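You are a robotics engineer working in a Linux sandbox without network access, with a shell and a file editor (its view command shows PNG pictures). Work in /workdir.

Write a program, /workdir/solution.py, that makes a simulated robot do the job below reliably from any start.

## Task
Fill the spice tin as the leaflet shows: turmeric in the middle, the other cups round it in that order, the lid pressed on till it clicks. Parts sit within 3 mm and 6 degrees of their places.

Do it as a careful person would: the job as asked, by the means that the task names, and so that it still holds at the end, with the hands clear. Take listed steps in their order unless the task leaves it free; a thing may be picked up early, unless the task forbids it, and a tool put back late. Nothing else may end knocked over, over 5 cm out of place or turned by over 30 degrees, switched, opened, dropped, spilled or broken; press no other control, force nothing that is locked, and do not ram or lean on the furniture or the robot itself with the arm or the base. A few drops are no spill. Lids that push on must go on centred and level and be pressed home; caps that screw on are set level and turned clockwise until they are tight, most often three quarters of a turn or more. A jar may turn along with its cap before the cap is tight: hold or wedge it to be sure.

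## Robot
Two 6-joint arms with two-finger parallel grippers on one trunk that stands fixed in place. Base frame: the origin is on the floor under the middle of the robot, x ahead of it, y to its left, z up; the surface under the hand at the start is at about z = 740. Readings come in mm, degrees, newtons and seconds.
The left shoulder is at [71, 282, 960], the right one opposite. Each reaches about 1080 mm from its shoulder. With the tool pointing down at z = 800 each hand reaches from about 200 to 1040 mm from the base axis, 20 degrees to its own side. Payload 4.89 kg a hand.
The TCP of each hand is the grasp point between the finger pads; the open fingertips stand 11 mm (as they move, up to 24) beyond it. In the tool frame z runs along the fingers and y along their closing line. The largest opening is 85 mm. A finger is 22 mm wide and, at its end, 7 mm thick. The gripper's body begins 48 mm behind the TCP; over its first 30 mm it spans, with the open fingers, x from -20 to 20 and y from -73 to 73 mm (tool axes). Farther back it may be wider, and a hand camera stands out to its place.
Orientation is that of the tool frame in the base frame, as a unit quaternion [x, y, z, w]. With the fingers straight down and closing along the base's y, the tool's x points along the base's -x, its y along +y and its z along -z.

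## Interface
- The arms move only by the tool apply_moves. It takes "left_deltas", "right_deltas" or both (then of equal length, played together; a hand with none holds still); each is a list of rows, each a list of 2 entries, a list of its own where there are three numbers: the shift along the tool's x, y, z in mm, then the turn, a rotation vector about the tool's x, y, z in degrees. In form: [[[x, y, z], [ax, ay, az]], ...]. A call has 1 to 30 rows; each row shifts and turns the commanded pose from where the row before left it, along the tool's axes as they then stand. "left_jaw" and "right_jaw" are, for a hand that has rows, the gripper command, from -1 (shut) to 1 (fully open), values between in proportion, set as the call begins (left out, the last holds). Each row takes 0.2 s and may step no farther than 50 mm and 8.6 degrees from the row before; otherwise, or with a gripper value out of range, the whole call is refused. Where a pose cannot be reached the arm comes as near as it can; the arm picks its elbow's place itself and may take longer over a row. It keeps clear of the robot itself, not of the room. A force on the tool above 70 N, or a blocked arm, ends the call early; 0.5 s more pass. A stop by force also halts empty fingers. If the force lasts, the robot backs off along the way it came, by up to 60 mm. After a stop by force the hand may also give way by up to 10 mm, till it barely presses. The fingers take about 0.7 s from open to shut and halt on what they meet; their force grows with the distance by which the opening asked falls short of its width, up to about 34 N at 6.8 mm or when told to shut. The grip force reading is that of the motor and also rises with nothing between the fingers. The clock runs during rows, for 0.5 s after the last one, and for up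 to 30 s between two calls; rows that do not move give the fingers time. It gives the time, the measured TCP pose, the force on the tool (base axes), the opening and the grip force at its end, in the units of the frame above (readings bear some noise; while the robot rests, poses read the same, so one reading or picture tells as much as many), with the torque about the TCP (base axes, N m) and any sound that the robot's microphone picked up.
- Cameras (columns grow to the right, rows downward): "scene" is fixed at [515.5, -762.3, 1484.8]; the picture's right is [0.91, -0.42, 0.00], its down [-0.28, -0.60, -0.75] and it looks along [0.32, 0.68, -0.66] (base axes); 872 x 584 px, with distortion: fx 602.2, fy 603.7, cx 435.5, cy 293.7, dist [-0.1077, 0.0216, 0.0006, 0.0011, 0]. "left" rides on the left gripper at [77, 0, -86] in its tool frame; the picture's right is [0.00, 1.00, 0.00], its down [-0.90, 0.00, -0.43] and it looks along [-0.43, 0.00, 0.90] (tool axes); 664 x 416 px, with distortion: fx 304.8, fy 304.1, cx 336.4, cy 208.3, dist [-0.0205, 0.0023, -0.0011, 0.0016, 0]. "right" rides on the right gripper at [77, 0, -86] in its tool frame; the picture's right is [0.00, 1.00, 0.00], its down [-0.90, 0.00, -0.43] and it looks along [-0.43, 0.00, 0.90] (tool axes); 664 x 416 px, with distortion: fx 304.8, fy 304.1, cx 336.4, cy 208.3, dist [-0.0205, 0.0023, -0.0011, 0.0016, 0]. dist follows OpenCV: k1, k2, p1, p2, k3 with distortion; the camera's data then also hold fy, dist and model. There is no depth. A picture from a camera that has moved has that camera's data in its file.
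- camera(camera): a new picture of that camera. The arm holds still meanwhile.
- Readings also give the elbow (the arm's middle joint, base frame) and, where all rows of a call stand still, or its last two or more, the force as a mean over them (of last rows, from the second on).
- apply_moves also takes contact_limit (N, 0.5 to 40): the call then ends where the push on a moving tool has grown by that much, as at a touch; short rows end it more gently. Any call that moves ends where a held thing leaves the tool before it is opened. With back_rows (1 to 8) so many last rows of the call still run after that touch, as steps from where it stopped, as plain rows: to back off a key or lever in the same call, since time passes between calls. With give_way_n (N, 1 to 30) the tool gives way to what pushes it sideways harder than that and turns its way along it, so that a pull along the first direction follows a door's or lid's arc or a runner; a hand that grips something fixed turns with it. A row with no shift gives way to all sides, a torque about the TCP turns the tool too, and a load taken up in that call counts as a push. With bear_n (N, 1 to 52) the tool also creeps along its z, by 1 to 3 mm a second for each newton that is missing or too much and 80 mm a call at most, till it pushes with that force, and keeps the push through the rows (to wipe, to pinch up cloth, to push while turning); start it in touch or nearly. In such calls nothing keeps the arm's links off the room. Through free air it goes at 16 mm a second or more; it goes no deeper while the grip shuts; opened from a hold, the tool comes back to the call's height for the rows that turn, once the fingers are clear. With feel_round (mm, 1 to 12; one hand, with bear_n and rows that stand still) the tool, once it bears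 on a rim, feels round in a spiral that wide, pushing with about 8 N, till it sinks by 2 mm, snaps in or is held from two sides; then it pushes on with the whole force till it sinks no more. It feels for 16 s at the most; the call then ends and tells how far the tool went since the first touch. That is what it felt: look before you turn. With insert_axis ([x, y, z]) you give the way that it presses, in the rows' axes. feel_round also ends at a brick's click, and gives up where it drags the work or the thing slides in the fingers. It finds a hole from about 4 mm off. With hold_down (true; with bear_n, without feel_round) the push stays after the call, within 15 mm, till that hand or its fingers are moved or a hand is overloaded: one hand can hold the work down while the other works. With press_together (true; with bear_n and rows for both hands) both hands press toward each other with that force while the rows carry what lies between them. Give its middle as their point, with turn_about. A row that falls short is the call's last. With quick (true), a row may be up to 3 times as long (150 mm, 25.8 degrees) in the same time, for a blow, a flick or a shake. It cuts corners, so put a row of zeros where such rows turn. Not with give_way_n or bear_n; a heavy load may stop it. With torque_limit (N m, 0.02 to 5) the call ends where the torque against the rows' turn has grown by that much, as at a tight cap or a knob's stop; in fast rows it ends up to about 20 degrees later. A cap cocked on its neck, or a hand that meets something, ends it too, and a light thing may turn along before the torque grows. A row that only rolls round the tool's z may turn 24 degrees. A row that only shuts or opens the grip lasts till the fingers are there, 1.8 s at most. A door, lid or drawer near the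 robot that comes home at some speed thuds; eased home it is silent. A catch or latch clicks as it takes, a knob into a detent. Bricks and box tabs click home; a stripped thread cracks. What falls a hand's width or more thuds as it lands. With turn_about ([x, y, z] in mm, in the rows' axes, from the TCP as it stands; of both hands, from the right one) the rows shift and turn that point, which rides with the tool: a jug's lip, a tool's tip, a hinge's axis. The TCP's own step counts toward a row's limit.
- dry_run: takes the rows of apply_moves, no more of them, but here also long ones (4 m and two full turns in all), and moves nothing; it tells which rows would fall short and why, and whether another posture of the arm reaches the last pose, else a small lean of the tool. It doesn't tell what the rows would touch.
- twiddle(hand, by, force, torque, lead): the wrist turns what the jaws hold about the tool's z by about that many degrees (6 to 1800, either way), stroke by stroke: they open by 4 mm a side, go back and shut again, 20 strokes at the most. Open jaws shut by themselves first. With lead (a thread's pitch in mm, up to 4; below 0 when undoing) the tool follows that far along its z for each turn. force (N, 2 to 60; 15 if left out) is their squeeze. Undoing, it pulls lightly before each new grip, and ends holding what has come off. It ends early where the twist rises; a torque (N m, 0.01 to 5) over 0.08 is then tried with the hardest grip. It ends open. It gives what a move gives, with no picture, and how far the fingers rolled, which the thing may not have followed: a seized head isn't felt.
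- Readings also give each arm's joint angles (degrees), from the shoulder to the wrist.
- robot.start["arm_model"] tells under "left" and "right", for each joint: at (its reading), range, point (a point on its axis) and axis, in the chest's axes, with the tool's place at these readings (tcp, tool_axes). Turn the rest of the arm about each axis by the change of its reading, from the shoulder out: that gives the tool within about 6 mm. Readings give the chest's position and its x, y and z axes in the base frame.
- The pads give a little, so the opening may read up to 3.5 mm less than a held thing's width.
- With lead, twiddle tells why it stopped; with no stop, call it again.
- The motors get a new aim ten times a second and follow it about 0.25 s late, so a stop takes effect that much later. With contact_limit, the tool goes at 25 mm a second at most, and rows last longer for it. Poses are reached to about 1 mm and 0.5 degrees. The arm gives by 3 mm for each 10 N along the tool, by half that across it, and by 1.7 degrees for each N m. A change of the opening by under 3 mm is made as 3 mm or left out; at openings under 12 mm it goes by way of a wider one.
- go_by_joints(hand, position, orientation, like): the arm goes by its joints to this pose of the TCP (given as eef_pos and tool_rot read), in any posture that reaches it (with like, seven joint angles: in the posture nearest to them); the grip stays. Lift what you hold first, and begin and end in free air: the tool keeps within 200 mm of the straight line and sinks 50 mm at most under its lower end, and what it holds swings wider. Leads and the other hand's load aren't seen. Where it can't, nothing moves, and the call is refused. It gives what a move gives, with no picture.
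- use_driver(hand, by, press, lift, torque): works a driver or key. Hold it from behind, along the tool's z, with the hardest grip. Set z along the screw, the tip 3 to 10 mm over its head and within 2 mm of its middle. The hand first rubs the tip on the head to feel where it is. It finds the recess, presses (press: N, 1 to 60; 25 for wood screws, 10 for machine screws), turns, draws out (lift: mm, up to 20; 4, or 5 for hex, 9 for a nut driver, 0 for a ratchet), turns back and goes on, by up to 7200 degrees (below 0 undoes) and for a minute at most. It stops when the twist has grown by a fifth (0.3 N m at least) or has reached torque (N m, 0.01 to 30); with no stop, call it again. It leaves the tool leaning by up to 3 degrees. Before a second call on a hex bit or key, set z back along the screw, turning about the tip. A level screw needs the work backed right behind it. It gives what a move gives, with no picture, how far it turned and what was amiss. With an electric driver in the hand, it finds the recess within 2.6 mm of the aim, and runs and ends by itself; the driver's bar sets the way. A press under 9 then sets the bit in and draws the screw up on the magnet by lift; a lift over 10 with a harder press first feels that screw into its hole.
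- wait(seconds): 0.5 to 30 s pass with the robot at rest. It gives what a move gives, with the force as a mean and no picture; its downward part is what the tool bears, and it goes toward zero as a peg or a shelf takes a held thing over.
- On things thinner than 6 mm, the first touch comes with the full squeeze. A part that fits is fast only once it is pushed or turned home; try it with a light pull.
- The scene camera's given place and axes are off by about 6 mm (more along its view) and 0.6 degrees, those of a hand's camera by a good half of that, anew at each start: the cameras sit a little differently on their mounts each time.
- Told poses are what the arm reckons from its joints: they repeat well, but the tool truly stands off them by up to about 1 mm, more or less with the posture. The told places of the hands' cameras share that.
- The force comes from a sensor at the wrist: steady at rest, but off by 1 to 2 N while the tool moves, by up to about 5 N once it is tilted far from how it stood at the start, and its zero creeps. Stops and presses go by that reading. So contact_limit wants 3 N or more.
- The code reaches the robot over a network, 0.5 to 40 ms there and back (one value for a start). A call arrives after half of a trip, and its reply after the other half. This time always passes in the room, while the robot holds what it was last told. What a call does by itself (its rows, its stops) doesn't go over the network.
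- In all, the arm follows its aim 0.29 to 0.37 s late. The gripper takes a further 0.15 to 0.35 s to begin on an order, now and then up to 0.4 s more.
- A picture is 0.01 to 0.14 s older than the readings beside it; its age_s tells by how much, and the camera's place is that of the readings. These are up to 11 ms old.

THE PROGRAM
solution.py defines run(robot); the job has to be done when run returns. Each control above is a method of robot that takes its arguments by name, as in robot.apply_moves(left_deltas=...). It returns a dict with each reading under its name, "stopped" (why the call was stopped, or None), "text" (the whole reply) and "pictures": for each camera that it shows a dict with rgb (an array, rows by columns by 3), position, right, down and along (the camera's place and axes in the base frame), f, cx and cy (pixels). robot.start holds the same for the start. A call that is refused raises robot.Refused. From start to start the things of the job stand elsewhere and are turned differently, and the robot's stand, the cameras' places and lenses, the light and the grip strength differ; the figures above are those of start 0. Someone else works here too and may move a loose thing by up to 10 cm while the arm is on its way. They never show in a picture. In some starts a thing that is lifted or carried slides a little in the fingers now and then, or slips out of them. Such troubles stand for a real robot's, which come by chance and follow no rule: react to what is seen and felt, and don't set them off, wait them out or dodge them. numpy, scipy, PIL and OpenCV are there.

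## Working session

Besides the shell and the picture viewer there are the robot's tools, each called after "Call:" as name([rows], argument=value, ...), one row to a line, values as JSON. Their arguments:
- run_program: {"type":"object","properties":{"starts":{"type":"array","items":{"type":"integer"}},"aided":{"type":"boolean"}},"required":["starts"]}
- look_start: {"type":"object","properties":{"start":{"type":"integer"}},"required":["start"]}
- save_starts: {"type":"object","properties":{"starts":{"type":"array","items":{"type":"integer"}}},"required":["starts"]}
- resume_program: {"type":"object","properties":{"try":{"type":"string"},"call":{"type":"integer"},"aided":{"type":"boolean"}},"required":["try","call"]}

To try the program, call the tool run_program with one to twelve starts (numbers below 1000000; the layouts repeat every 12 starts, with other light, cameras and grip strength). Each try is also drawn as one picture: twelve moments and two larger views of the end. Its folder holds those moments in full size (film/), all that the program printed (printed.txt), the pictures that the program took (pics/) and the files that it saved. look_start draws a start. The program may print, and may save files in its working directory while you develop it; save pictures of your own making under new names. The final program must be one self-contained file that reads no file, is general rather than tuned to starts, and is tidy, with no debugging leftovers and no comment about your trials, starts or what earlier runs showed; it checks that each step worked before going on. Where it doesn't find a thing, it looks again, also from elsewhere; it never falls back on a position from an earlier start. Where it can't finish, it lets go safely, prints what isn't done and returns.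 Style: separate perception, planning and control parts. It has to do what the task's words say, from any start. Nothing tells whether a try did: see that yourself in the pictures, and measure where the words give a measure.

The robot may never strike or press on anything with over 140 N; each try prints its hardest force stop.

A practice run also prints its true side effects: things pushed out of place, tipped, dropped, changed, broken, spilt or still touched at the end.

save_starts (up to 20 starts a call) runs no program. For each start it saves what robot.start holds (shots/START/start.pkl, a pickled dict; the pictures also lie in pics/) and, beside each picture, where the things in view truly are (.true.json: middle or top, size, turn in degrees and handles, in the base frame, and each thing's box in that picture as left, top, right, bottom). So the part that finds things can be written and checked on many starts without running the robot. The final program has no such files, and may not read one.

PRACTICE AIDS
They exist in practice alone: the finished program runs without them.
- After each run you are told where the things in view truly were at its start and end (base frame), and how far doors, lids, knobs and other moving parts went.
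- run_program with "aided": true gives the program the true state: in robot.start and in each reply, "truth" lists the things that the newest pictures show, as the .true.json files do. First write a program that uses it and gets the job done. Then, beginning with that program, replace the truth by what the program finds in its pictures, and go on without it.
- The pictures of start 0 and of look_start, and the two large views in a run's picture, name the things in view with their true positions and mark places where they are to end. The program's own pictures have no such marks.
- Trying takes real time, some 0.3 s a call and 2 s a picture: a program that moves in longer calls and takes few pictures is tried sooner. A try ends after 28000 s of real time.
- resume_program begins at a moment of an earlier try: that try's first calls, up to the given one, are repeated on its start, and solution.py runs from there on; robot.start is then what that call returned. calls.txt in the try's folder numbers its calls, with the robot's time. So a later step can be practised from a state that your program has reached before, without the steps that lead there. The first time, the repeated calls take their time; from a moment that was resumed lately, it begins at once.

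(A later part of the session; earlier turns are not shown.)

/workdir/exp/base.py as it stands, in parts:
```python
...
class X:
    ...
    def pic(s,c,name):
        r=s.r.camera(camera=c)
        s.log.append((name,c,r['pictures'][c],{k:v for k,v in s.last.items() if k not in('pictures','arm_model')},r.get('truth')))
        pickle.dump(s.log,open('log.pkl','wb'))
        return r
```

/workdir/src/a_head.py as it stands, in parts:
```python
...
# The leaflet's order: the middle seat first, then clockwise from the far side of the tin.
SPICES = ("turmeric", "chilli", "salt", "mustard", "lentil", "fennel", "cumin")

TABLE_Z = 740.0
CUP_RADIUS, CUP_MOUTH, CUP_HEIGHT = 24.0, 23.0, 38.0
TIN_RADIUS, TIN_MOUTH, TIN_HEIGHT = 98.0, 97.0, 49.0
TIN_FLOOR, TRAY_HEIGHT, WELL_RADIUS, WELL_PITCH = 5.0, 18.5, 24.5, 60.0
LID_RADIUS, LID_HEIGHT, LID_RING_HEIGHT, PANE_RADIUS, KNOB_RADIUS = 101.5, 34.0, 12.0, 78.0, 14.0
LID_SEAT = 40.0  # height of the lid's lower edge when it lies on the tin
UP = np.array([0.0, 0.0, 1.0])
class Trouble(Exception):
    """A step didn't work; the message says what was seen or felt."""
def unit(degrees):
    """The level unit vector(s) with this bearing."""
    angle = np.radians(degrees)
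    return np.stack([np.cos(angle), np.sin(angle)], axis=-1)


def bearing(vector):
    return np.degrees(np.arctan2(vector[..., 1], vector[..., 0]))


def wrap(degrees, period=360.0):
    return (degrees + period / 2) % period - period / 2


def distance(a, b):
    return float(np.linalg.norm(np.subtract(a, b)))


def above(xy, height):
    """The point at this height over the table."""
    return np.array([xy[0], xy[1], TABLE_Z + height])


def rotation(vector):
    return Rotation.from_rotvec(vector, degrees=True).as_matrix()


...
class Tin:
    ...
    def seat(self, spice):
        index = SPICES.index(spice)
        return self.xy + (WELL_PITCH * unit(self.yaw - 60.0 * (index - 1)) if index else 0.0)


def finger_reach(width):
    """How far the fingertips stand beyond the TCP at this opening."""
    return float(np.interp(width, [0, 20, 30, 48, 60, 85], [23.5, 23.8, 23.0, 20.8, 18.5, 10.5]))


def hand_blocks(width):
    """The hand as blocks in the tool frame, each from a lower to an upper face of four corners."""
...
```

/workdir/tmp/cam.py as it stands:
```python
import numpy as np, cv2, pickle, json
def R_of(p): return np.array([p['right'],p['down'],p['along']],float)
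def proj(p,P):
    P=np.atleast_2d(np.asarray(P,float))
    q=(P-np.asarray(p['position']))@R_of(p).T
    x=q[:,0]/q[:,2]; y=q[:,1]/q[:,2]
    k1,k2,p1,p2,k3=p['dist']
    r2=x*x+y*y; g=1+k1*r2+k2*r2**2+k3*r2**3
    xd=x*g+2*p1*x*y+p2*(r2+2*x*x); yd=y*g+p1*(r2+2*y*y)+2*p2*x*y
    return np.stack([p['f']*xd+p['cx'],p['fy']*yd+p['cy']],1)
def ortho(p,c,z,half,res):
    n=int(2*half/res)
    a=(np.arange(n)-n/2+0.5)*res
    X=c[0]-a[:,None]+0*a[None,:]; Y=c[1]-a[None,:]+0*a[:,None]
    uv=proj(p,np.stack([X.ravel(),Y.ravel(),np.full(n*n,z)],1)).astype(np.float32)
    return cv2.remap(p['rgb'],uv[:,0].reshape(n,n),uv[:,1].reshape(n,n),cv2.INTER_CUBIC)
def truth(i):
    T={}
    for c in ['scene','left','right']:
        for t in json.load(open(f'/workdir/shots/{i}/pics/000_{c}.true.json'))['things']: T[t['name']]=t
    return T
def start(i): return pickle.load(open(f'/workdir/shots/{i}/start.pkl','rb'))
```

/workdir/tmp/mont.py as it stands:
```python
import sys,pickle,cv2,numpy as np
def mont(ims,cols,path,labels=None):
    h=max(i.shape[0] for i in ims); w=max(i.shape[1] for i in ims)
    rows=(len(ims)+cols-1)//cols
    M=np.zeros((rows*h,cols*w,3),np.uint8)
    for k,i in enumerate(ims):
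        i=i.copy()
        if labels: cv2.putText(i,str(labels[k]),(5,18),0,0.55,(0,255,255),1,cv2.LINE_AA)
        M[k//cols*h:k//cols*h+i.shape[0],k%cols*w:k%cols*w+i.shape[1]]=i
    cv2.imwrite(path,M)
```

```bash
cd /workdir; cat > src/b_perception.py <<'EOF'
# ======================================================================================
# Perception
# ======================================================================================

# Each spice against the table top: log(red/green), log(green/blue) and log brightness.
SPICE_TINTS = {
    "turmeric": (0.28, 1.49, -0.64), "chilli": (1.12, 0.0, -1.0), "salt": (-0.03, -0.12, 0.1),
    "mustard": (0.03, -0.11, -1.33), "lentil": (0.65, 0.55, -0.62), "fennel": (-0.22, 0.63, -0.65),
    "cumin": (0.25, 0.28, -0.86),
}
TINT_SPREAD = np.array([0.07, 0.12, 0.25])
WORK_CENTRE, WORK_HALF = np.array([830.0, 0.0]), np.array([380.0, 620.0])


class View:
    """A picture, with the place of its camera corrected by the error of the mount."""

    def __init__(self, picture, mount, table_colour=None):
        self.picture, self.mount = picture, mount
        self.rgb = np.asarray(picture["rgb"], np.float32)
        self.smooth = cv2.GaussianBlur(self.rgb, (0, 0), 0.7)
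        self.clear = np.zeros(self.rgb.shape[:2], np.uint8)
        self.clear[3:-3, 3:-3] = 1
        self.position, self.axes = self.place(mount)
        self.table_colour = self.commonest_colour() if table_colour is None else table_colour

    def place(self, mount):
        axes = np.array([self.picture[name] for name in ("right", "down", "along")], float)
        return np.asarray(self.picture["position"], float) + mount[:3] @ axes, rotation(mount[3:]).T @ axes

    def project(self, points, mount=None):
        position, axes = (self.position, self.axes) if mount is None else self.place(mount)
        local = (points - position) @ axes.T
        depth = np.maximum(local[..., 2], 1.0)
        x, y = np.clip(local[..., 0] / depth, -3, 3), np.clip(local[..., 1] / depth, -3, 3)
        lens = self.picture
        k1, k2, p1, p2, k3 = lens.get("dist", np.zeros(5))
        r2 = x * x + y * y
        gain = 1 + r2 * (k1 + r2 * (k2 + r2 * k3))
        u = x * gain + 2 * p1 * x * y + p2 * (r2 + 2 * x * x)
        v = y * gain + p1 * (r2 + 2 * y * y) + 2 * p2 * x * y
        return np.stack([lens["f"] * u + lens["cx"], lens.get("fy", lens["f"]) * v + lens["cy"]], axis=-1)

    def mask_hand(self, position, axes, width):
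        """Leaves out what the camera's own fingers cover."""
        for block in hand_blocks(width)[:7]:
            corners = self.project(position + block.reshape(-1, 3) @ axes.T)
            outline = cv2.convexHull(np.round(corners).astype(np.int32))
            cv2.fillConvexPoly(self.clear, outline, 0)
            cv2.polylines(self.clear, [outline], True, 0, 7)

    @staticmethod
    def sample(image, pixels, how=cv2.INTER_LINEAR):
        grid = np.atleast_2d(pixels).astype(np.float32).reshape(len(pixels), -1, 2)
        return cv2.remap(image, grid, None, how).reshape(pixels.shape[:-1] + image.shape[2:])

    def shows(self, points):
        return self.sample(self.clear, self.project(points), cv2.INTER_NEAREST) > 0

    def colours(self, points):
        points = points.reshape(-1, 3)
        return self.sample(self.smooth, self.project(points))[self.shows(points)]

    def commonest_colour(self):
        return np.median(self.colours(Grid(WORK_CENTRE - (30, 0), (220, 380), 8.0).points(0.0)), axis=0)

    def tint(self, points):
        """The colour at these points against that of the table, or None where they are hidden."""
        colours = self.colours(points)
        if len(colours) < 0.3 * points[..., 0].size:
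            return None
        red, green, blue = np.log(np.median(colours, axis=0) / self.table_colour + 0.08)
        return np.array([red - green, green - blue, (red + green + blue) / 3])


class Grid:
    """A level patch of the room, in cells."""

    def __init__(self, centre, half, step):
        cells = np.ceil(np.broadcast_to(half, 2) / step).astype(int)
        self.origin, self.step, self.shape = np.asarray(centre) - cells * step, step, tuple(2 * cells + 1)

    def place(self, cells):
        return self.origin + np.asarray(cells) * self.step

    def points(self, height):
        xy = self.place(np.moveaxis(np.indices(self.shape), 0, -1))
        return np.dstack([xy, np.full(self.shape, TABLE_Z + height)])

    def read(self, values, xy):
        cells = np.round((xy - self.origin) / self.step).astype(int).clip(0, np.subtract(self.shape, 1))
        return values[cells[..., 0], cells[..., 1]]

    def peaks(self, score, least, apart, most):
        size = 2 * int(apart / self.step) + 1
        cells = np.argwhere((score >= cv2.dilate(score, np.ones((size, size)))) & (score > least))
        return [self.place(cell) for cell in sorted(cells, key=lambda cell: -score[tuple(cell)])[:most]]


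def circle(centre, radius, axes=np.eye(3), count=72):
    return centre + radius * unit(np.arange(count) * 360.0 / count) @ axes[:, :2].T


def disc(centre, radius, inner=0.0, axes=np.eye(3)):
    return np.stack([circle(centre, r, axes, 24) for r in np.linspace(max(inner, radius / 5), radius, 5)])


def circle_score(view, grid, height, radius):
    """For each cell, the share of a level circle round it along which an edge runs."""
    points = grid.points(height)
    pixels = view.project(points)
    per_cell = view.picture["f"] * grid.step / (view.position[2] - TABLE_Z - height)
    image = view.sample(cv2.GaussianBlur(view.rgb, (0, 0), max(0.7, 0.45 * per_cell)), pixels)
    shown = cv2.erode(view.sample(view.clear, pixels, cv2.INTER_NEAREST), np.ones((3, 3))) > 0
    if not shown.any():
        return np.zeros(grid.shape, np.float32)
    dx, dy = cv2.Sobel(image, cv2.CV_32F, 0, 1), cv2.Sobel(image, cv2.CV_32F, 1, 0)
    xx, yy, xy = (dx * dx).sum(-1), (dy * dy).sum(-1), (dx * dy).sum(-1)
    weight = shown / (xx + yy + 6.0 * np.median((xx + yy)[shown]) + 1.0)
    reach = int(radius / grid.step) + 3
    x, y = np.mgrid[-reach:reach + 1, -reach:reach + 1]
    band = np.exp(-0.5 * ((np.hypot(x, y) - radius / grid.step) / 0.7) ** 2)
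    kernel = band / band.sum() * np.exp(2j * np.arctan2(y, x))
    return sum(cv2.filter2D((part * weight).astype(np.float32), -1, factor, borderType=cv2.BORDER_CONSTANT)
               for part, factor in ((xx - yy, kernel.real), (2 * xy, kernel.imag)))


def unhidden(view, points, posts):
    """Which points the camera sees past upright cylinders (xy, radius, lower and upper z)."""
    ray = view.position - points
    run, rise = ray[..., :2], ray[..., 2]
    seen = view.shows(points)
    for xy, radius, low, high in posts:
        nearest = ((xy - points[..., :2]) * run).sum(-1) / np.maximum((run * run).sum(-1), 1e-6)
        share = np.clip(nearest, np.maximum((low - points[..., 2]) / rise, 0), (high - points[..., 2]) / rise)
        gap = np.linalg.norm(points[..., :2] + share[..., None] * run - xy, axis=-1)
        seen &= (gap > radius + 1.5) | (points[..., 2] > high - 1.0)
    return seen


def through_ring(view, points, xy, height, radius):
    """Which points the camera sees through a level opening."""
    ray = view.position - points
    share = (TABLE_Z + height - points[..., 2]) / ray[..., 2]
    return np.linalg.norm(points[..., :2] + share[..., None] * ray[..., :2] - xy, axis=-1) < radius - 1.5


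def nearest_edges(view, pixels, reach):
    """For closed curves in the picture: the edge beside each point, its normal and whether it is plain."""
    along = np.roll(pixels, -1, axis=1) - np.roll(pixels, 1, axis=1)
    along = (along / np.maximum(np.linalg.norm(along, axis=-1, keepdims=True), 1e-9)).reshape(-1, 2)
    pixels, normal = pixels.reshape(-1, 2), along[:, ::-1] * [1, -1]
    offsets = np.arange(-reach - 0.75, reach + 0.76, 0.25)
    line = pixels[:, None] + offsets[:, None] * normal[:, None]
    profile = np.mean([view.sample(view.smooth, line + side * along[:, None], cv2.INTER_CUBIC)
                       for side in (-1.5, 0.0, 1.5)], axis=0)
    slope, offsets = np.linalg.norm(profile[:, 4:] - profile[:, :-4], axis=-1), offsets[2:-2]
    peak = (slope[:, 1:-1] >= slope[:, :-2]) & (slope[:, 1:-1] > slope[:, 2:])
    merit = peak * slope[:, 1:-1] * np.exp(-0.5 * (offsets[1:-1] / reach) ** 2)
    best = merit.argmax(axis=1)
    plain = merit.max(axis=1) > 0.028 * view.table_colour.mean()
    return pixels + offsets[best + 1, None] * normal, normal, plain


@dataclass(frozen=True)
class Fit:
    values: np.ndarray
    support: float  # share of the visible outline that lies on an edge
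    count: int  # number of its points that do


def fit_outline(views, outline, start, spread, visible, reaches=(6.0, 3.0, 2.0), mount=None):
    """Moves the curves outline(values) onto the edges in the pictures.

    spread is how far each value may be off, visible(view, values) tells the points to use,
    and mount(values) is the cameras' mount error where that is being fitted too.
    """
    start = values = np.array(start, float)

    def misses(trial):
        points, error = outline(trial).reshape(-1, 3), mount(trial) if mount else None
        return np.concatenate([((view.project(points[used], error) - edge) * normal).sum(-1)
                               for view, used, edge, normal in matches])

    for reach in reaches:
        matches, shown = [], 0
        for view in views:
            pixels = view.project(outline(values), mount(values) if mount else None)
            edge, normal, plain = nearest_edges(view, pixels, reach)
            seen = visible(view, values).ravel()
            shown += seen.sum()
            matches.append((view, seen & plain, edge[seen & plain], normal[seen & plain]))
        values = least_squares(lambda trial: np.concatenate([misses(trial), 0.5 * (trial - start) / spread]),
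                               values, loss="cauchy", f_scale=max(0.5, reach / 4), x_scale=spread, xtol=1e-5).x
    count = int((np.abs(misses(values)) < 1.0).sum())
    return Fit(values, count / max(shown, 1), count)


def tint_misses(tint):
    """How far a tint is from that of each spice, in spreads."""
    known = np.array([SPICE_TINTS[spice] for spice in SPICES])
    spread = TINT_SPREAD + 0.12 * np.abs(known) * [1, 1, 0]
    return np.linalg.norm((tint - known) / spread, axis=1)


def spice_at(view, centre, axes=np.eye(3)):
    """The spice that shows in a cup's mouth at this place, or None."""
    tint = view.tint(disc(centre, 0.75 * CUP_MOUTH, axes=axes))
    if tint is None or tint_misses(tint).min() > 4.0:
        return None
    return SPICES[tint_misses(tint).argmin()]


def fit_cup(view, xy, height=CUP_HEIGHT):
    """The mouth of an upright cup: x, y and the radius that shows."""
    def outline(values):
        return circle(above(values, height), values[2])[None]

    return fit_outline([view], outline, [*xy, CUP_MOUTH], np.array([4.0, 4.0, 0.3]),
                       lambda view, values: view.shows(outline(values)), (4.0, 3.0, 2.0))


def find_cups(view, grid, spices, tin):
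    """The cups of these spices that stand on the table in view, as {spice: xy}."""
    score = circle_score(view, grid, CUP_HEIGHT, CUP_MOUTH + 0.3)
    places, costs = [], []
    for xy in grid.peaks(score, 0.25, 20.0, 40):
        inside = view.tint(disc(above(xy, CUP_HEIGHT), 0.75 * CUP_MOUTH))
        around = view.tint(disc(above(xy, CUP_HEIGHT), 42.0, 30.0))
        if inside is None or around is None or distance(xy, tin.xy) < TIN_RADIUS + 15.0:
            continue
        off_table = np.linalg.norm(around / [0.06, 0.06, 0.4])
        if off_table < 2.5 and np.linalg.norm((inside - around) / [0.06, 0.06, 0.4]) > 0.9:
            places.append(xy)
            costs.append(tint_misses(inside) + 4.0 * (0.6 - grid.read(score, xy)) + 0.5 * off_table)
    if not places:
        return {}
    costs = np.minimum(costs, 4.5)
    found = {SPICES[j]: places[i] for i, j in zip(*linear_sum_assignment(costs)) if costs[i, j] < 4.5}
    return {spice: fit_cup(view, xy).values[:2] for spice, xy in found.items() if spice in spices}


def tin_outline(tin, seated):
    """The tin's rim, then each seat's well or the mouth of the cup in it."""
    seats = [circle(above(tin.seat(spice), TIN_FLOOR + CUP_HEIGHT), CUP_MOUTH) if spice in seated
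             else circle(above(tin.seat(spice), TRAY_HEIGHT), WELL_RADIUS) for spice in SPICES]
    return np.stack([circle(above(tin.xy, TIN_HEIGHT), TIN_MOUTH)] + seats)


def tin_visible(view, tin, seated, posts=()):
    points = tin_outline(tin, seated)
    cups = [(tin.seat(spice), CUP_RADIUS, TABLE_Z, TABLE_Z + TIN_FLOOR + CUP_HEIGHT) for spice in seated]
    seen = unhidden(view, points, cups + list(posts))
    seen[1:] &= through_ring(view, points[1:], tin.xy, TIN_HEIGHT, TIN_MOUTH)
    return seen


def fit_tin(view, tin, seated, posts=()):
    """The tin near a given place, or None."""
    def pose(values):
        return Tin(values[:2], values[2])

    fit = fit_outline([view], lambda values: tin_outline(pose(values), seated), [*tin.xy, tin.yaw],
                      np.array([4.0, 4.0, 3.0]), lambda view, values: tin_visible(view, pose(values), seated, posts))
    return pose(fit.values) if fit.support > 0.5 and fit.count > 60 else None


def find_tin(view, grid, seated, yaw, posts=()):
    """The tin anywhere on the grid, or None. Its ring starts at the chilli, else nearest to this yaw."""
    rim = cv2.dilate(circle_score(view, grid, TIN_HEIGHT, TIN_MOUTH), np.ones((3, 3)))
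    seats = circle_score(view, grid, TRAY_HEIGHT, WELL_RADIUS)
    if seated:
        seats = np.maximum(seats, circle_score(view, grid, TIN_FLOOR + CUP_HEIGHT, CUP_MOUTH))
    yaws = yaw + np.arange(-30.0, 30.0, 1.5)
    pattern = np.array([[Tin(np.zeros(2), turn).seat(spice) for spice in SPICES] for turn in yaws])
    nearby = grid.step * np.array(list(itertools.product(range(-3, 4), repeat=2)))
    best, found = 0.0, None
    for peak in grid.peaks(rim, 0.05, 12.0, 8):
        centres = peak + nearby
        score = 3.0 * grid.read(seats, centres[:, None, None] + pattern).mean(-1) + grid.read(rim, centres)[:, None]
        i, j = np.unravel_index(score.argmax(), score.shape)
        if score[i, j] > best:
            best, found = score[i, j], Tin(centres[i], yaws[j])
    if found is None:
        return None
    turns = [replace(found, yaw=found.yaw + turn) for turn in (0, 60, -60, 120, -120, 180)]
    return fit_tin(view, max(turns, key=lambda tin: len(seen_seated(view, tin, seated))), seated, posts)


def seen_seated(view, tin, spices):
    """Those of the spices that show at their own seats."""
    return [spice for spice in spices if spice_at(view, above(tin.seat(spice), TIN_FLOOR + CUP_HEIGHT)) == spice]


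def fit_mount(views, tin, seated):
    """The mount error of a hand's camera and the tin, from views of it from several sides; or None."""
    def pose(values):
        return Tin(values[:2], values[2])

    fit = fit_outline(views, lambda values: tin_outline(pose(values), seated), [*tin.xy, tin.yaw, *np.zeros(6)],
                      np.array([6.0, 6.0, 3.0, 3.0, 3.0, 3.0, 0.3, 0.3, 0.3]),
                      lambda view, values: tin_visible(view, pose(values), seated),
                      (12.0, 8.0, 5.0, 3.0, 2.0), lambda values: values[3:])
    return (fit.values[3:], pose(fit.values)) if fit.support > 0.6 else None


def lid_outline(foot, axes=np.eye(3)):
    """The inner edge of the lid's ring and the top of its knob; foot is the middle of its lower edge."""
    return np.stack([circle(foot + LID_RING_HEIGHT * axes[:, 2], PANE_RADIUS, axes),
                     circle(foot + LID_HEIGHT * axes[:, 2], KNOB_RADIUS - 0.4, axes)])


def find_lid(view, grid, height=0.0):
    """The middle of the lid lying level at this height, or None."""
    score = (circle_score(view, grid, height + LID_RING_HEIGHT, PANE_RADIUS)
             + 0.5 * circle_score(view, grid, height + LID_RING_HEIGHT, LID_RADIUS - 2.0)
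             + 0.5 * circle_score(view, grid, height + LID_HEIGHT, KNOB_RADIUS))
    for xy in grid.peaks(score, 0.45, 20.0, 3):
        knob = view.tint(disc(above(xy, height + LID_HEIGHT), 0.7 * KNOB_RADIUS))
        if knob is not None and knob[2] < -0.6:
            fit = fit_outline([view], lambda values: lid_outline(above(values, height)), xy, np.full(2, 4.0),
                              lambda view, values: view.shows(lid_outline(above(values, height))))
            if fit.support > 0.45:
                return fit.values
    return None


EOF
cat > tmp/t2.py <<'EOF'
import sys,time; sys.path.insert(0,'tmp')
from cam import start,truth
exec(open('src/a_head.py').read()+open('src/b_perception.py').read())
np.set_printoptions(precision=1,suppress=True,linewidth=200)
import glob
for i in sorted(int(d.split('/')[1]) for d in glob.glob('shots/*')):
    s=start(i);T=truth(i); t0=time.time()
    v=View(s['pictures']['scene'],np.zeros(6)); g=Grid(WORK_CENTRE,WORK_HALF,2.0)
    tin=find_tin(v,g,[],0.0)
    if tin is None: print(i,'NO TIN'); continue
    off=tin.xy-T['spice tin']['centre'][:2]
    lid=find_lid(v,g); cups=find_cups(v,g,SPICES,tin)
    print(i,off,round(wrap(tin.yaw-T['spice tin']['yaw']-90,60),1),'lid',None if lid is None else round(distance(lid-off,T['spice tin lid']['centre'][:2]),1),
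      [round(distance(cups[k]-off,T[k+' cup']['centre'][:2]),1) if k in cups else k for k in SPICES],round(time.time()-t0,1))
EOF
python3 tmp/t2.py
```

```text
0 NO TIN
1 [-10.5  -5.8] 0.5 lid 3.5 [4.2, 2.7, 3.6, 4.4, 2.9, 5.1, 2.5] 0.5
2 [ 15.1 -12.7] 0.3 lid 2.0 [1.4, 3.5, 2.3, 2.1, 1.7, 2.3, 2.3] 0.6
3 [4.1 5.1] -0.5 lid 4.8 [3.0, 1.3, 4.1, 3.0, 1.3, 1.6, 1.3] 0.4
4 [14.2 -3.8] 0.7 lid 0.3 [0.4, 1.7, 0.7, 1.6, 0.6, 1.9, 1.9] 0.5
5 [-3.1 -0. ] 0.4 lid 3.8 [6.0, 1.9, 5.2, 1.8, 3.8, 2.4, 5.2] 0.4
6 [ 5.4 -3.7] 0.1 lid 2.5 [2.7, 1.2, 3.0, 1.5, 2.0, 4.0, 3.0] 0.4
7 [ 0.6 -8.5] -0.1 lid 1.2 [0.6, 1.1, 0.8, 0.7, 0.6, 0.9, 1.0] 0.4
8 [8.4 5.5] -0.0 lid 1.3 [0.3, 1.2, 1.2, 0.3, 1.1, 2.4, 0.5] 0.4
9 [-11.2   7.4] 0.1 lid 4.7 [4.2, 4.5, 3.4, 1.9, 2.9, 3.3, 2.5] 0.4
10 [1.  3.3] -0.5 lid 5.0 [2.0, 3.0, 4.6, 2.8, 2.2, 2.1, 1.4] 0.4
11 [ 3.2 -5.9] -0.4 lid 2.2 [3.2, 4.0, 5.9, 5.0, 4.7, 2.7, 3.1] 0.4
12 [-1.   3.5] 0.1 lid 1.2 [0.1, 0.4, 1.0, 0.5, 0.4, 0.1, 1.2] 0.4
13 NO TIN
14 [2.2 1.3] -0.5 lid 3.6 [1.5, 4.7, 4.4, 2.1, 3.0, 3.2, 3.0] 0.4
15 NO TIN
16 [-5.8 -8. ] 0.1 lid 3.1 [2.8, 3.7, 2.4, 2.6, 3.4, 3.3, 3.7] 0.4
17 [-11.7   4.9] -0.6 lid 2.0 [2.1, 1.3, 2.4, 1.4, 3.0, 2.0, 4.0] 0.5
18 [11.4  2.4] 0.3 lid 1.1 [1.4, 0.5, 0.8, 0.8, 1.4, 1.9, 2.5] 0.4
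19 [-0.1 -2. ] 0.0 lid 0.9 [1.1, 2.2, 1.2, 0.5, 1.1, 1.4, 0.1] 0.4
```

```bash
cd /workdir; cat > tmp/t3.py <<'EOF'
import sys,time; sys.path.insert(0,'tmp')
from cam import start,truth
from mont import mont
exec(open('src/a_head.py').read()+open('src/b_perception.py').read())
np.set_printoptions(precision=1,suppress=True,linewidth=200)
_f=fit_outline
def fit_outline(*a,**k):
    global last
    r=_f(*a,**k); print('   ',np.array(a[2]),r); last=r; return r
ims=[]
for i in (0,13,15,1,3,5):
    s=start(i);T=truth(i); t0=time.time()
    v=View(s['pictures']['scene'],np.zeros(6)); g=Grid(WORK_CENTRE,WORK_HALF,2.0)
    print(i,T['spice tin']['centre'],T['spice tin']['yaw'])
    tin=find_tin(v,g,[],0.0)
    t=Tin(last.values[:2],last.values[2]); u=v.project(tin_outline(t,[])).reshape(-1,2)
    c=v.project(np.array(T['spice tin']['centre'])).astype(int)-75
    im=cv2.resize(s['pictures']['scene']['rgb'][c[1]:c[1]+150,c[0]:c[0]+150,::-1],None,fx=3,fy=3,interpolation=cv2.INTER_CUBIC)
    for q in u[::2]: cv2.circle(im,tuple((((q-c)*3+1)*16).astype(int)),8,(0,0,255),-1,cv2.LINE_AA,4)
    ims.append(im)
mont(ims[:3],3,'tmp/a.png')
EOF
python3 tmp/t3.py
```

```text
0 [898.0, -80.0, 764.0] -90.0
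    [ 720. -368.  -24.] Fit(values=array([ 718.2, -366.8,  -24.5]), support=np.float64(0.26534296028880866), count=147)
13 [801.0, 5.0, 764.0] -88.0
    [ 910.  -316.    28.5] Fit(values=array([ 907. , -315.5,   29.6]), support=np.float64(0.234375), count=135)
15 [855.0, -62.0, 764.0] -88.0
    [ 790. -360.   15.] Fit(values=array([ 786.4, -357.2,   11.7]), support=np.float64(0.2864583333333333), count=165)
1 [801.0, 5.0, 764.0] -88.0
    [792.   -2.    1.5] Fit(values=array([790.5,  -0.8,   2.5]), support=np.float64(0.8888888888888888), count=512)
3 [855.0, -62.0, 764.0] -88.0
    [858.  -56.    1.5] Fit(values=array([859.1, -56.9,   1.5]), support=np.float64(0.9583333333333334), count=552)
5 [774.0, 4.0, 764.0] -89.0
    [770.    4.    1.5] Fit(values=array([770.9,   4. ,   1.4]), support=np.float64(0.9444444444444444), count=544)
```

View /workdir/tmp/a.png

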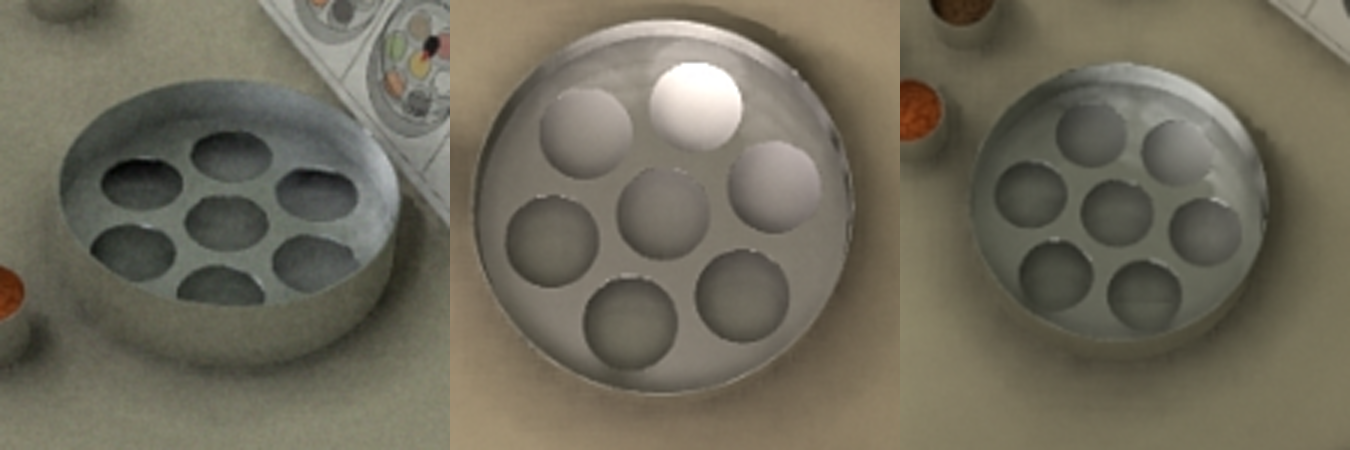

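```bash
cd /workdir; python3 - <<'EOF'
s=open('src/b_perception.py').read()
old=s[s.index("    def peaks("):s.index("def circle(")]
new='''    def peaks(self, score, least, apart, most):
        """The best places, each clear of the better ones."""
        score, reach, places = score.copy(), int(apart / self.step), []
        while len(places) < most and score.max() > least:
            i, j = np.unravel_index(score.argmax(), score.shape)
            places.append(self.place((i, j)))
            score[max(i - reach, 0):i + reach + 1, max(j - reach, 0):j + reach + 1] = least
        return places


'''
s=s.replace(old,new).replace("score.max() > least:","score.max() > least + 1e-6:")
open('src/b_perception.py','w').write(s)
EOF
python3 tmp/t2.py | sed -n '1p;14p;16p'
cat > src/c_planning.py <<'EOF'
# ======================================================================================
# Planning
# ======================================================================================

CARRY = 64.0  # lift that takes a carried part over the tin's rim
CUP_OPENING, CUP_RELEASE, LID_OPENING = 60.0, 52.0, 48.0
TILTS = (0.0, 8.0, 15.0, 22.0, -15.0, -25.0, -33.0, -40.0, -46.0)
HEADINGS = np.arange(-180.0, 180.0, 4.0)
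CUP_DEPTHS = (15.0, 12.0, 9.0)
KNOB_DEPTH = 15.0
RESTING_COST = 12.0  # of setting a part down on the way, to take it anew


def tool_axes(heading, tilt):
    """The tool turned to this heading and leaning that way; its camera is on the side behind."""
    heading, tilt = np.broadcast_arrays(heading, tilt)
    turn = Rotation.from_euler("yz", np.stack([-tilt, heading], axis=-1), degrees=True)
    return turn.as_matrix() * [-1.0, 1.0, -1.0]


@dataclass(frozen=True)
class Pose:
    """A TCP pose whose closing line is level. The fields may be arrays of several poses."""
    position: np.ndarray
    heading: float
    tilt: float

    @property
    def axes(self):
        return tool_axes(self.heading, self.tilt)

    def moved(self, shift):
        return replace(self, position=self.position + shift)

    def raised(self, height):
        return self.moved(height * UP)


@dataclass(frozen=True)
class Part:
    """An upright round part, as the fingers meet it."""
    name: str
    height: float
    width: float
    opening: float
    depths: tuple


CUP = Part("cup", CUP_HEIGHT, 2 * CUP_RADIUS, CUP_OPENING, CUP_DEPTHS)
LID = Part("lid", LID_HEIGHT, 2 * KNOB_RADIUS, LID_OPENING, (KNOB_DEPTH,))


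@dataclass(frozen=True)
class Grip:
    """Which hand holds a part, how far it leans and how much of the part's height its pads cover."""
    hand: str
    tilt: float
    depth: float

    def pose(self, part, foot, heading):
        pad = finger_reach(part.width) - self.depth / 2 * np.cos(np.radians(self.tilt))
        middle = foot + (part.height - self.depth / 2) * UP
        return Pose(middle - pad * tool_axes(heading, self.tilt)[..., 2], heading, self.tilt)


@dataclass(frozen=True)
class Transfer:
    """One carry: the grip, the headings at both ends, and the resting place if it isn't the last."""
    grip: Grip
    pick_heading: float
    place_heading: float
    rest: np.ndarray = None


@dataclass
class World:
    tin: Tin = None
    lid: np.ndarray = None
    cups: dict = field(default_factory=dict)  # those on the table
    seated: list = field(default_factory=list)

    def posts(self, without=None):
        """The obstacles but the tin's wall, as (xy, radius, top height)."""
        posts = [(xy, CUP_RADIUS, CUP_HEIGHT) for spice, xy in self.cups.items() if spice != without]
        posts += [(self.tin.seat(spice), CUP_RADIUS, TIN_FLOOR + CUP_HEIGHT) for spice in self.seated]
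        posts.append((self.tin.xy, TIN_RADIUS, TRAY_HEIGHT))
        if self.lid is not None and without != "lid":
            posts += [(self.lid, LID_RADIUS, LID_RING_HEIGHT + 3.0), (self.lid, KNOB_RADIUS, LID_HEIGHT)]
        return posts

    def clearance(self, points, without=None):
        """The gap from each point to the nearest thing."""
        xy, height = points[..., :2], points[..., 2] - TABLE_Z
        wall = np.abs(np.linalg.norm(xy - self.tin.xy, axis=-1) - TIN_RADIUS + 0.5) - 1.0
        gap = np.minimum(height, np.maximum(wall, height - TIN_HEIGHT))
        for centre, radius, top in self.posts(without):
            gap = np.minimum(gap, np.maximum(np.linalg.norm(xy - centre, axis=-1) - radius, height - top))
        return gap


def hand_points(width):
    """Points along the hand's outer edges, in the tool frame."""
    blocks = hand_blocks(width)
    faces = np.concatenate([blocks, (blocks + np.roll(blocks, 1, axis=2)) / 2], axis=2)
    shares = np.array([0.0, 0.07, 0.14, 0.22, 0.32, 0.5, 1.0])[:, None, None, None]
    return (faces[:, 0] + shares * (faces[:, 1] - faces[:, 0])).reshape(-1, 3)


class Arm:
    """What one arm can reach, from the robot's own model of it."""

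    def __init__(self, start, hand):
        model = start["arm_model"][hand]
        points, axes = np.array(model["point"]), np.array(model["axis"])
        across = axes[1]

        def link(i, j):
            return np.linalg.norm(np.cross(points[j] - points[i], across))

        self.base = np.array(start["chest position"]) + points[0] @ np.array(start["chest axes"])
        self.span = link(1, 3) + link(3, 4)
        self.offset = (points[5] - points[0]) @ across
        self.wrist = abs((points[6] - points[5]) @ axes[5])
        self.length = abs((model["tcp"] - points[5]) @ axes[6])
        self.roll_range = min(np.abs(model["range"][6]))

    def posture(self, pose):
        """For a pose: the stretch that is left in the elbow, and the roll of the last joint."""
        axes = pose.axes
        wrist = pose.position - self.length * axes[..., 2] - self.base
        radius = np.maximum(np.linalg.norm(wrist[..., :2], axis=-1), abs(self.offset))
        plane = bearing(wrist) - np.degrees(np.arcsin(self.offset / radius))
        across = np.concatenate([unit(plane + 90.0), np.zeros(np.shape(plane) + (1,))], axis=-1)
        link = np.cross(axes[..., 2], across)
        link /= np.linalg.norm(link, axis=-1, keepdims=True)
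        stretch = self.span - np.linalg.norm(wrist - self.wrist * link - self.offset * across, axis=-1)
        roll = np.arctan2(-(link * axes[..., 1]).sum(-1), -(link * axes[..., 0]).sum(-1))
        return stretch, np.degrees(roll)

    def outward(self, xy):
        return bearing(xy[..., :2] - self.base[:2])

    def within_reach(self, pose, stretch=5.0):
        """The pose, drawn toward the arm's base as far as it has to be."""
        for _ in range(8):
            short = stretch - self.posture(pose)[0]
            if short <= 0:
                break
            pose = pose.moved(np.append(-(short + 0.2) * unit(self.outward(pose.position)), 0.0))
        return pose

    def path(self, start, goal, step=32.0, turn=7.0):
        """Poses that swing round the base from start to goal, gently at both ends."""
        def polar(pose):
            outward, roll = self.outward(pose.position), self.posture(pose)[1]
            heading = roll + wrap(pose.heading - outward - roll)
            return np.array([outward, distance(pose.position[:2], self.base[:2]), pose.position[2], heading, pose.tilt])

        first, last = polar(start), polar(goal)
        change = last - first
        swing = np.hypot(change[0] + change[3], change[4])
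        length = np.hypot(np.radians(change[0]) * max(first[1], last[1]), np.hypot(change[1], change[2]))
        rows = int(max(length / step, swing / turn)) + 3
        speed = np.minimum(np.minimum(np.arange(rows) + 1, rows - np.arange(rows)), 3)
        poses = []
        for share in np.cumsum(speed) / speed.sum():
            outward, radius, z, heading, tilt = first + share * change
            pose = Pose(np.append(self.base[:2] + radius * unit(outward), z), outward + heading, tilt)
            poses.append(self.within_reach(pose, 3.0))
        return poses

    def park(self):
        return Pose(np.array([self.base[0] + 370.0, self.base[1] * 1.1, TABLE_Z + 200.0]), 0.0, 0.0)


class Planner:
    """Chooses hands, leans and headings that are in reach and keep the fingers clear."""

    def __init__(self, arms, world):
        self.arms, self.world = arms, world

    def gap(self, pose, width, without):
        """The least gap between the hand at these poses and the things."""
        points = hand_points(width)
        heights = pose.position[..., 2].min() + points @ tool_axes(0.0, pose.tilt)[2]
        low = points[heights < TABLE_Z + TIN_HEIGHT + 20.0]
        if not len(low):
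            return np.full(np.shape(pose.heading), 20.0)
        points = pose.position[..., None, :] + low @ np.swapaxes(pose.axes, -1, -2)
        return self.world.clearance(points, without).min(axis=-1)

    def best_heading(self, part, name, grip, foot, in_tin):
        """The cost and the heading of the best way to have the part in this grip at this place."""
        arm, pose = self.arms[grip.hand], grip.pose(part, foot, HEADINGS)
        stretch, roll = arm.posture(pose)
        stretch_above, roll_above = arm.posture(pose.raised(TABLE_Z + CARRY - foot[2]))
        stretch, roll = np.minimum(stretch, stretch_above), np.maximum(np.abs(roll), np.abs(roll_above))
        outward = np.cos(np.radians(HEADINGS - arm.outward(foot))) * grip.tilt
        possible = (stretch > 3.0) & (roll < arm.roll_range - 6.0) & (outward >= 0.2 * abs(grip.tilt))
        if not possible.any():
            return np.inf, 0.0
        gap = self.gap(pose, CUP_RELEASE if in_tin and part is CUP else part.opening, name)
        wanted = 3.5 if in_tin else 12.0
        cost = 0.5 * np.maximum(16.0 - stretch, 0) + roll / 180.0 + 14.0 * np.maximum(1.0 - gap / wanted, 0) ** 2
        if in_tin:
            cost += (self.world.tin.xy - foot[:2]) @ unit(HEADINGS).T / WELL_PITCH
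        cost = np.where(possible & (gap > (-0.5 if in_tin else 2.0)), cost, np.inf)
        return cost.min(), HEADINGS[cost.argmin()]

    def grips(self, part):
        """Every grip, with what its lean and its shallowness cost."""
        return {Grip(hand, tilt, depth): (tilt / 13.0) ** 2 + 0.7 * (part.depths[0] - depth)
                for hand in self.arms for tilt in TILTS for depth in part.depths}

    def transfer(self, part, name, source, target):
        """The next carry that takes a part from its foot's place on the table toward its place in the tin."""
        grips = self.grips(part)
        picks = {grip: self.best_heading(part, name, grip, source, False) for grip in grips}
        places = {grip: self.best_heading(part, name, grip, target, True) for grip in grips}
        direct = min(grips, key=lambda grip: grips[grip] + picks[grip][0] + places[grip][0])
        first = min(grips, key=lambda grip: 0.3 * grips[grip] + picks[grip][0])
        last = min(grips, key=lambda grip: grips[grip] + places[grip][0])
        direct_cost = grips[direct] + picks[direct][0] + places[direct][0]
        resting_cost = 0.3 * grips[first] + picks[first][0] + grips[last] + places[last][0] + RESTING_COST
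        if resting_cost < direct_cost:
            rest, heading = self.resting_place(part, name, first, last, source[:2])
            if rest is not None:
                return Transfer(first, picks[first][1], heading, rest)
        if np.isinf(direct_cost):
            raise Trouble(f"no grip takes the {name} to its place")
        return Transfer(direct, picks[direct][1], places[direct][1])

    def resting_place(self, part, name, first, last, near):
        """A free place among the things that suits both grips, and the first grip's heading there."""
        radius = CUP_RADIUS if part is CUP else LID_RADIUS
        outlines = [circle(above(xy, 0.0), size, count=16) for xy, size, _ in self.world.posts()]
        table = cv2.convexHull(np.concatenate(outlines)[:, :2].astype(np.float32))
        spots = Grid(WORK_CENTRE, WORK_HALF, 15.0).points(0.0).reshape(-1, 3)
        inside = np.array([cv2.pointPolygonTest(table, (float(x), float(y)), True) for x, y, _ in spots]) - radius
        room = np.min([np.linalg.norm(spots[:, :2] - xy, axis=1) - size - radius
                       for xy, size, _ in self.world.posts(name)], axis=0)
        rough = (np.linalg.norm(spots[:, :2] - near, axis=1) / 150.0 + 0.15 * np.maximum(60.0 - room, 0)
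                 + 0.5 * np.maximum(-inside, 0))
        for grip in (first, last):
            arm = self.arms[grip.hand]
            pose = grip.pose(part, spots + CARRY * UP, arm.outward(spots) + (160.0 if grip.tilt < 0 else 0.0))
            rough[arm.posture(pose)[0] < 25.0] = np.inf
        rough[(room < 15.0) | (inside < -20.0)] = np.inf
        best = np.inf, None, None
        for i in np.argsort(rough)[:12]:
            cost, heading = self.best_heading(part, name, first, spots[i], False)
            cost += rough[i] + self.best_heading(part, name, last, spots[i], False)[0]
            if cost < best[0]:
                best = cost, spots[i, :2], heading
        return best[1:]

    def viewpoint(self, hand, xy, turn=0.0, height=160.0, tilt=0.0):
        """A pose in reach whose camera looks at this place, turned by so much from straight outward."""
        arm = self.arms[hand]
        heading = arm.outward(xy) + turn
        back = (height + 60.0) * np.tan(np.radians(tilt + 18.0)) - 77.0
        return arm.within_reach(Pose(above(xy - back * unit(heading), height), heading, tilt), 15.0)


EOF
cat > tmp/t4.py <<'EOF'
import sys,time; sys.path.insert(0,'tmp')
from cam import start,truth
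exec(open('src/a_head.py').read()+open('src/b_perception.py').read()+open('src/c_planning.py').read())
np.set_printoptions(precision=0,suppress=True,linewidth=200)
s=start(1); arms={h:Arm(s,h) for h in('left','right')}
print(vars(arms['left']),vars(arms['right']))
for h,p,j,r in(('left',Pose(np.array([1020,250,870.]),150,-40),50.4,153.3),('left',Pose(np.array([800,300,900.]),160,0),71.7,158.8),('right',Pose(np.array([907,-331,900.]),0,0),41.7,-3.1),('left',Pose(np.array([784.8,5.6,882.1]),0,-18.3),5.3,17.6)):
    a=arms[h]; print(a.posture(p),a.span*(1-np.cos(np.radians(j/2))),r)
for i in range(12):
    T=truth(i); s=start(i); arms={h:Arm(s,h) for h in('left','right')}
    xy=lambda n:np.array(T[n]['centre'][:2])
    w=World(Tin(xy('spice tin'),wrap(T['spice tin']['yaw']+90,60)),xy('spice tin lid'),{k:xy(k+' cup') for k in SPICES})
    P=Planner(arms,w); t0=time.time(); out=[]
    for k in SPICES:
        for _ in range(3):
            tg=above(w.tin.seat(k),TIN_FLOOR)
            t=P.transfer(CUP,k,above(w.cups[k],0),tg); g=t.grip
            pp=g.pose(CUP,above(w.cups[k],0),t.pick_heading)
            o=f"{k[:3]} {g.hand[0]}{g.tilt:.0f}/{g.depth:.0f} s{arms[g.hand].posture(pp.raised(CARRY))[0]:.0f} g{P.gap(pp,60,k):.0f}"
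            if t.rest is None:
                out.append(o+f" >{P.gap(g.pose(CUP,tg,t.place_heading),52,k):.1f}"); break
            out.append(o+f' @{t.rest}'); w.cups[k]=t.rest
        del w.cups[k]; w.seated.append(k)
    t=P.transfer(LID,'lid',above(w.lid,0),above(w.tin.xy,LID_SEAT))
    print(i,' | '.join(out),'| lid',t.grip.hand,t.grip.tilt,t.rest,round(time.time()-t0,1))
EOF
python3 tmp/t4.py
```

```text
0 [5.2 9.7] -0.3 lid 8.0 [6.2, 6.1, 5.5, 8.2, 3.4, 4.8, 6.7] 0.5
13 [5.7 9.6] 0.6 lid 1.7 [3.0, 2.3, 3.1, 4.2, 2.4, 4.5, 1.8] 0.5
15 [ 4.4 14.3] -0.6 lid 6.2 [4.0, 1.5, 5.4, 3.8, 1.0, 2.3, 1.6] 0.4
{'base': array([ 60., 420., 960.]), 'span': np.float64(817.0163918843687), 'offset': np.float64(-134.03777000000002), 'wrist': np.float64(99.96386999999996), 'length': np.float64(242.04962), 'roll_range': np.float64(175.0)} {'base': array([  60., -420.,  960.]), 'span': np.float64(816.9323012206182), 'offset': np.float64(134.01114), 'wrist': np.float64(100.05679), 'length': np.float64(241.98950999999997), 'roll_range': np.float64(175.0)}
(np.float64(78.1568077082427), np.float64(153.63246464690758)) 77.757858199213 153.3
(np.float64(153.8293762063754), np.float64(158.919271846121)) 154.78127305807536 158.8
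(np.float64(53.85070466821287), np.float64(3.06124420768349)) 53.4964594878195 -3.1
(np.float64(0.16732451603297704), np.float64(17.926503986365816)) 0.8737150901236747 17.6
0 tur r8/15 s247 g24 >8.9 | chi l-40/15 s19 g21 >6.1 | sal r-25/12 s17 g13 >0.3 | mus r-25/15 s17 g22 >1.9 | len r0/15 s159 g25 >4.6 | fen l8/15 s76 g24 >3.8 | cum r15/9 s51 g29 >0.1 | lid right 8.0 None 4.0
1 tur l0/15 s262 g25 >10.3 | chi r-25/15 s15 g22 >3.9 | sal l8/15 s213 g24 >4.1 | mus l0/15 s15 g25 >5.3 | len l-15/15 s17 g23 >3.0 | fen l0/15 s127 g25 >3.7 | cum l0/12 s153 g12 >-0.5 | lid right 0.0 None 4.0
2 tur l0/15 s189 g18 >10.3 | chi l0/15 s126 g25 >4.6 | sal l8/15 s80 g24 >5.7 | mus l0/15 s62 g25 >4.0 | len r-33/15 s12 g21 >1.6 | fen l-33/15 s8 g21 >1.7 | cum l-15/15 s202 g23 >1.2 | lid right 0.0 None 4.2
3 tur r8/15 s43 g24 >8.9 | chi l22/15 s16 g22 >7.1 | sal l-25/15 s189 g22 >4.0 | mus l0/15 s21 g25 @[ 740. -150.] | mus r0/15 s184 g18 >5.3 | len l0/15 s101 g12 >5.3 | fen l0/15 s129 g25 >3.7 | cum l-33/9 s64 g26 >0.5 | lid right 0.0 None 5.0
4 tur l0/15 s236 g25 >10.3 | chi l8/15 s346 g24 >8.9 | sal l8/15 s92 g24 >5.7 | mus l0/15 s168 g25 >4.0 | len l15/15 s18 g23 >2.7 | fen l0/15 s96 g25 >4.6 | cum l0/9 s304 g31 >0.9 | lid right 15.0 None 4.1
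5 tur l0/15 s285 g25 >10.3 | chi r8/15 s27 g19 >4.4 | sal l15/15 s38 g23 >5.0 | mus l0/15 s161 g12 >4.8 | len l0/15 s327 g25 >4.8 | fen l0/15 s99 g25 >4.2 | cum l0/9 s101 g31 >0.3 | lid right 0.0 None 4.9
6 tur l0/15 s138 g25 >10.3 | chi l22/15 s9 g9 >7.1 | sal l15/15 s35 g23 >4.5 | mus l0/15 s159 g22 >4.0 | len r0/15 s140 g25 >4.6 | fen l0/15 s46 g25 >4.6 | cum l0/9 s259 g31 >0.9 | lid right 0.0 None 4.9
7 tur l8/15 s56 g19 >8.9 | chi l15/15 s327 g23 >7.5 | sal l22/15 s65 g22 >4.4 | mus l0/15 s193 g25 >5.3 | len l0/15 s46 g25 >3.7 | fen l0/15 s122 g25 >3.7 | cum r-40/9 s20 g9 >-0.0 | lid right 8.0 None 4.4
8 tur r0/15 s76 g25 >10.3 | chi l22/15 s372 g22 >7.1 | sal l22/15 s124 g22 >4.4 | mus r0/15 s124 g25 >5.3 | len l0/15 s203 g13 >5.3 | fen l8/15 s47 g24 >3.9 | cum l-15/9 s209 g29 >1.3 | lid right 0.0 None 4.9
9 tur l0/15 s86 g25 >10.3 | chi l8/15 s35 g24 >8.9 | sal l0/15 s194 g25 >4.8 | mus l0/15 s93 g25 >4.8 | len r0/15 s24 g18 >4.2 | fen l-25/12 s18 g25 >2.7 | cum l8/9 s34 g30 >-0.1 | lid right 0.0 None 4.6
10 tur l0/15 s232 g25 >10.3 | chi l0/15 s329 g25 >5.3 | sal l0/15 s141 g25 >4.8 | mus l-15/15 s17 g23 >2.3 | len l22/12 s14 g25 >3.4 | fen l0/15 s35 g25 >4.2 | cum l0/9 s55 g31 >0.3 | lid right 15.0 None 4.5
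11 tur l0/15 s134 g25 >10.3 | chi r0/15 s26 g25 >5.3 | sal l0/15 s19 g25 >4.0 | mus l0/15 s226 g25 >4.0 | len l-15/15 s17 g23 >2.7 | fen r0/15 s62 g25 >4.6 | cum l-33/9 s25 g26 >1.0 | lid right 0.0 None 5.0
```

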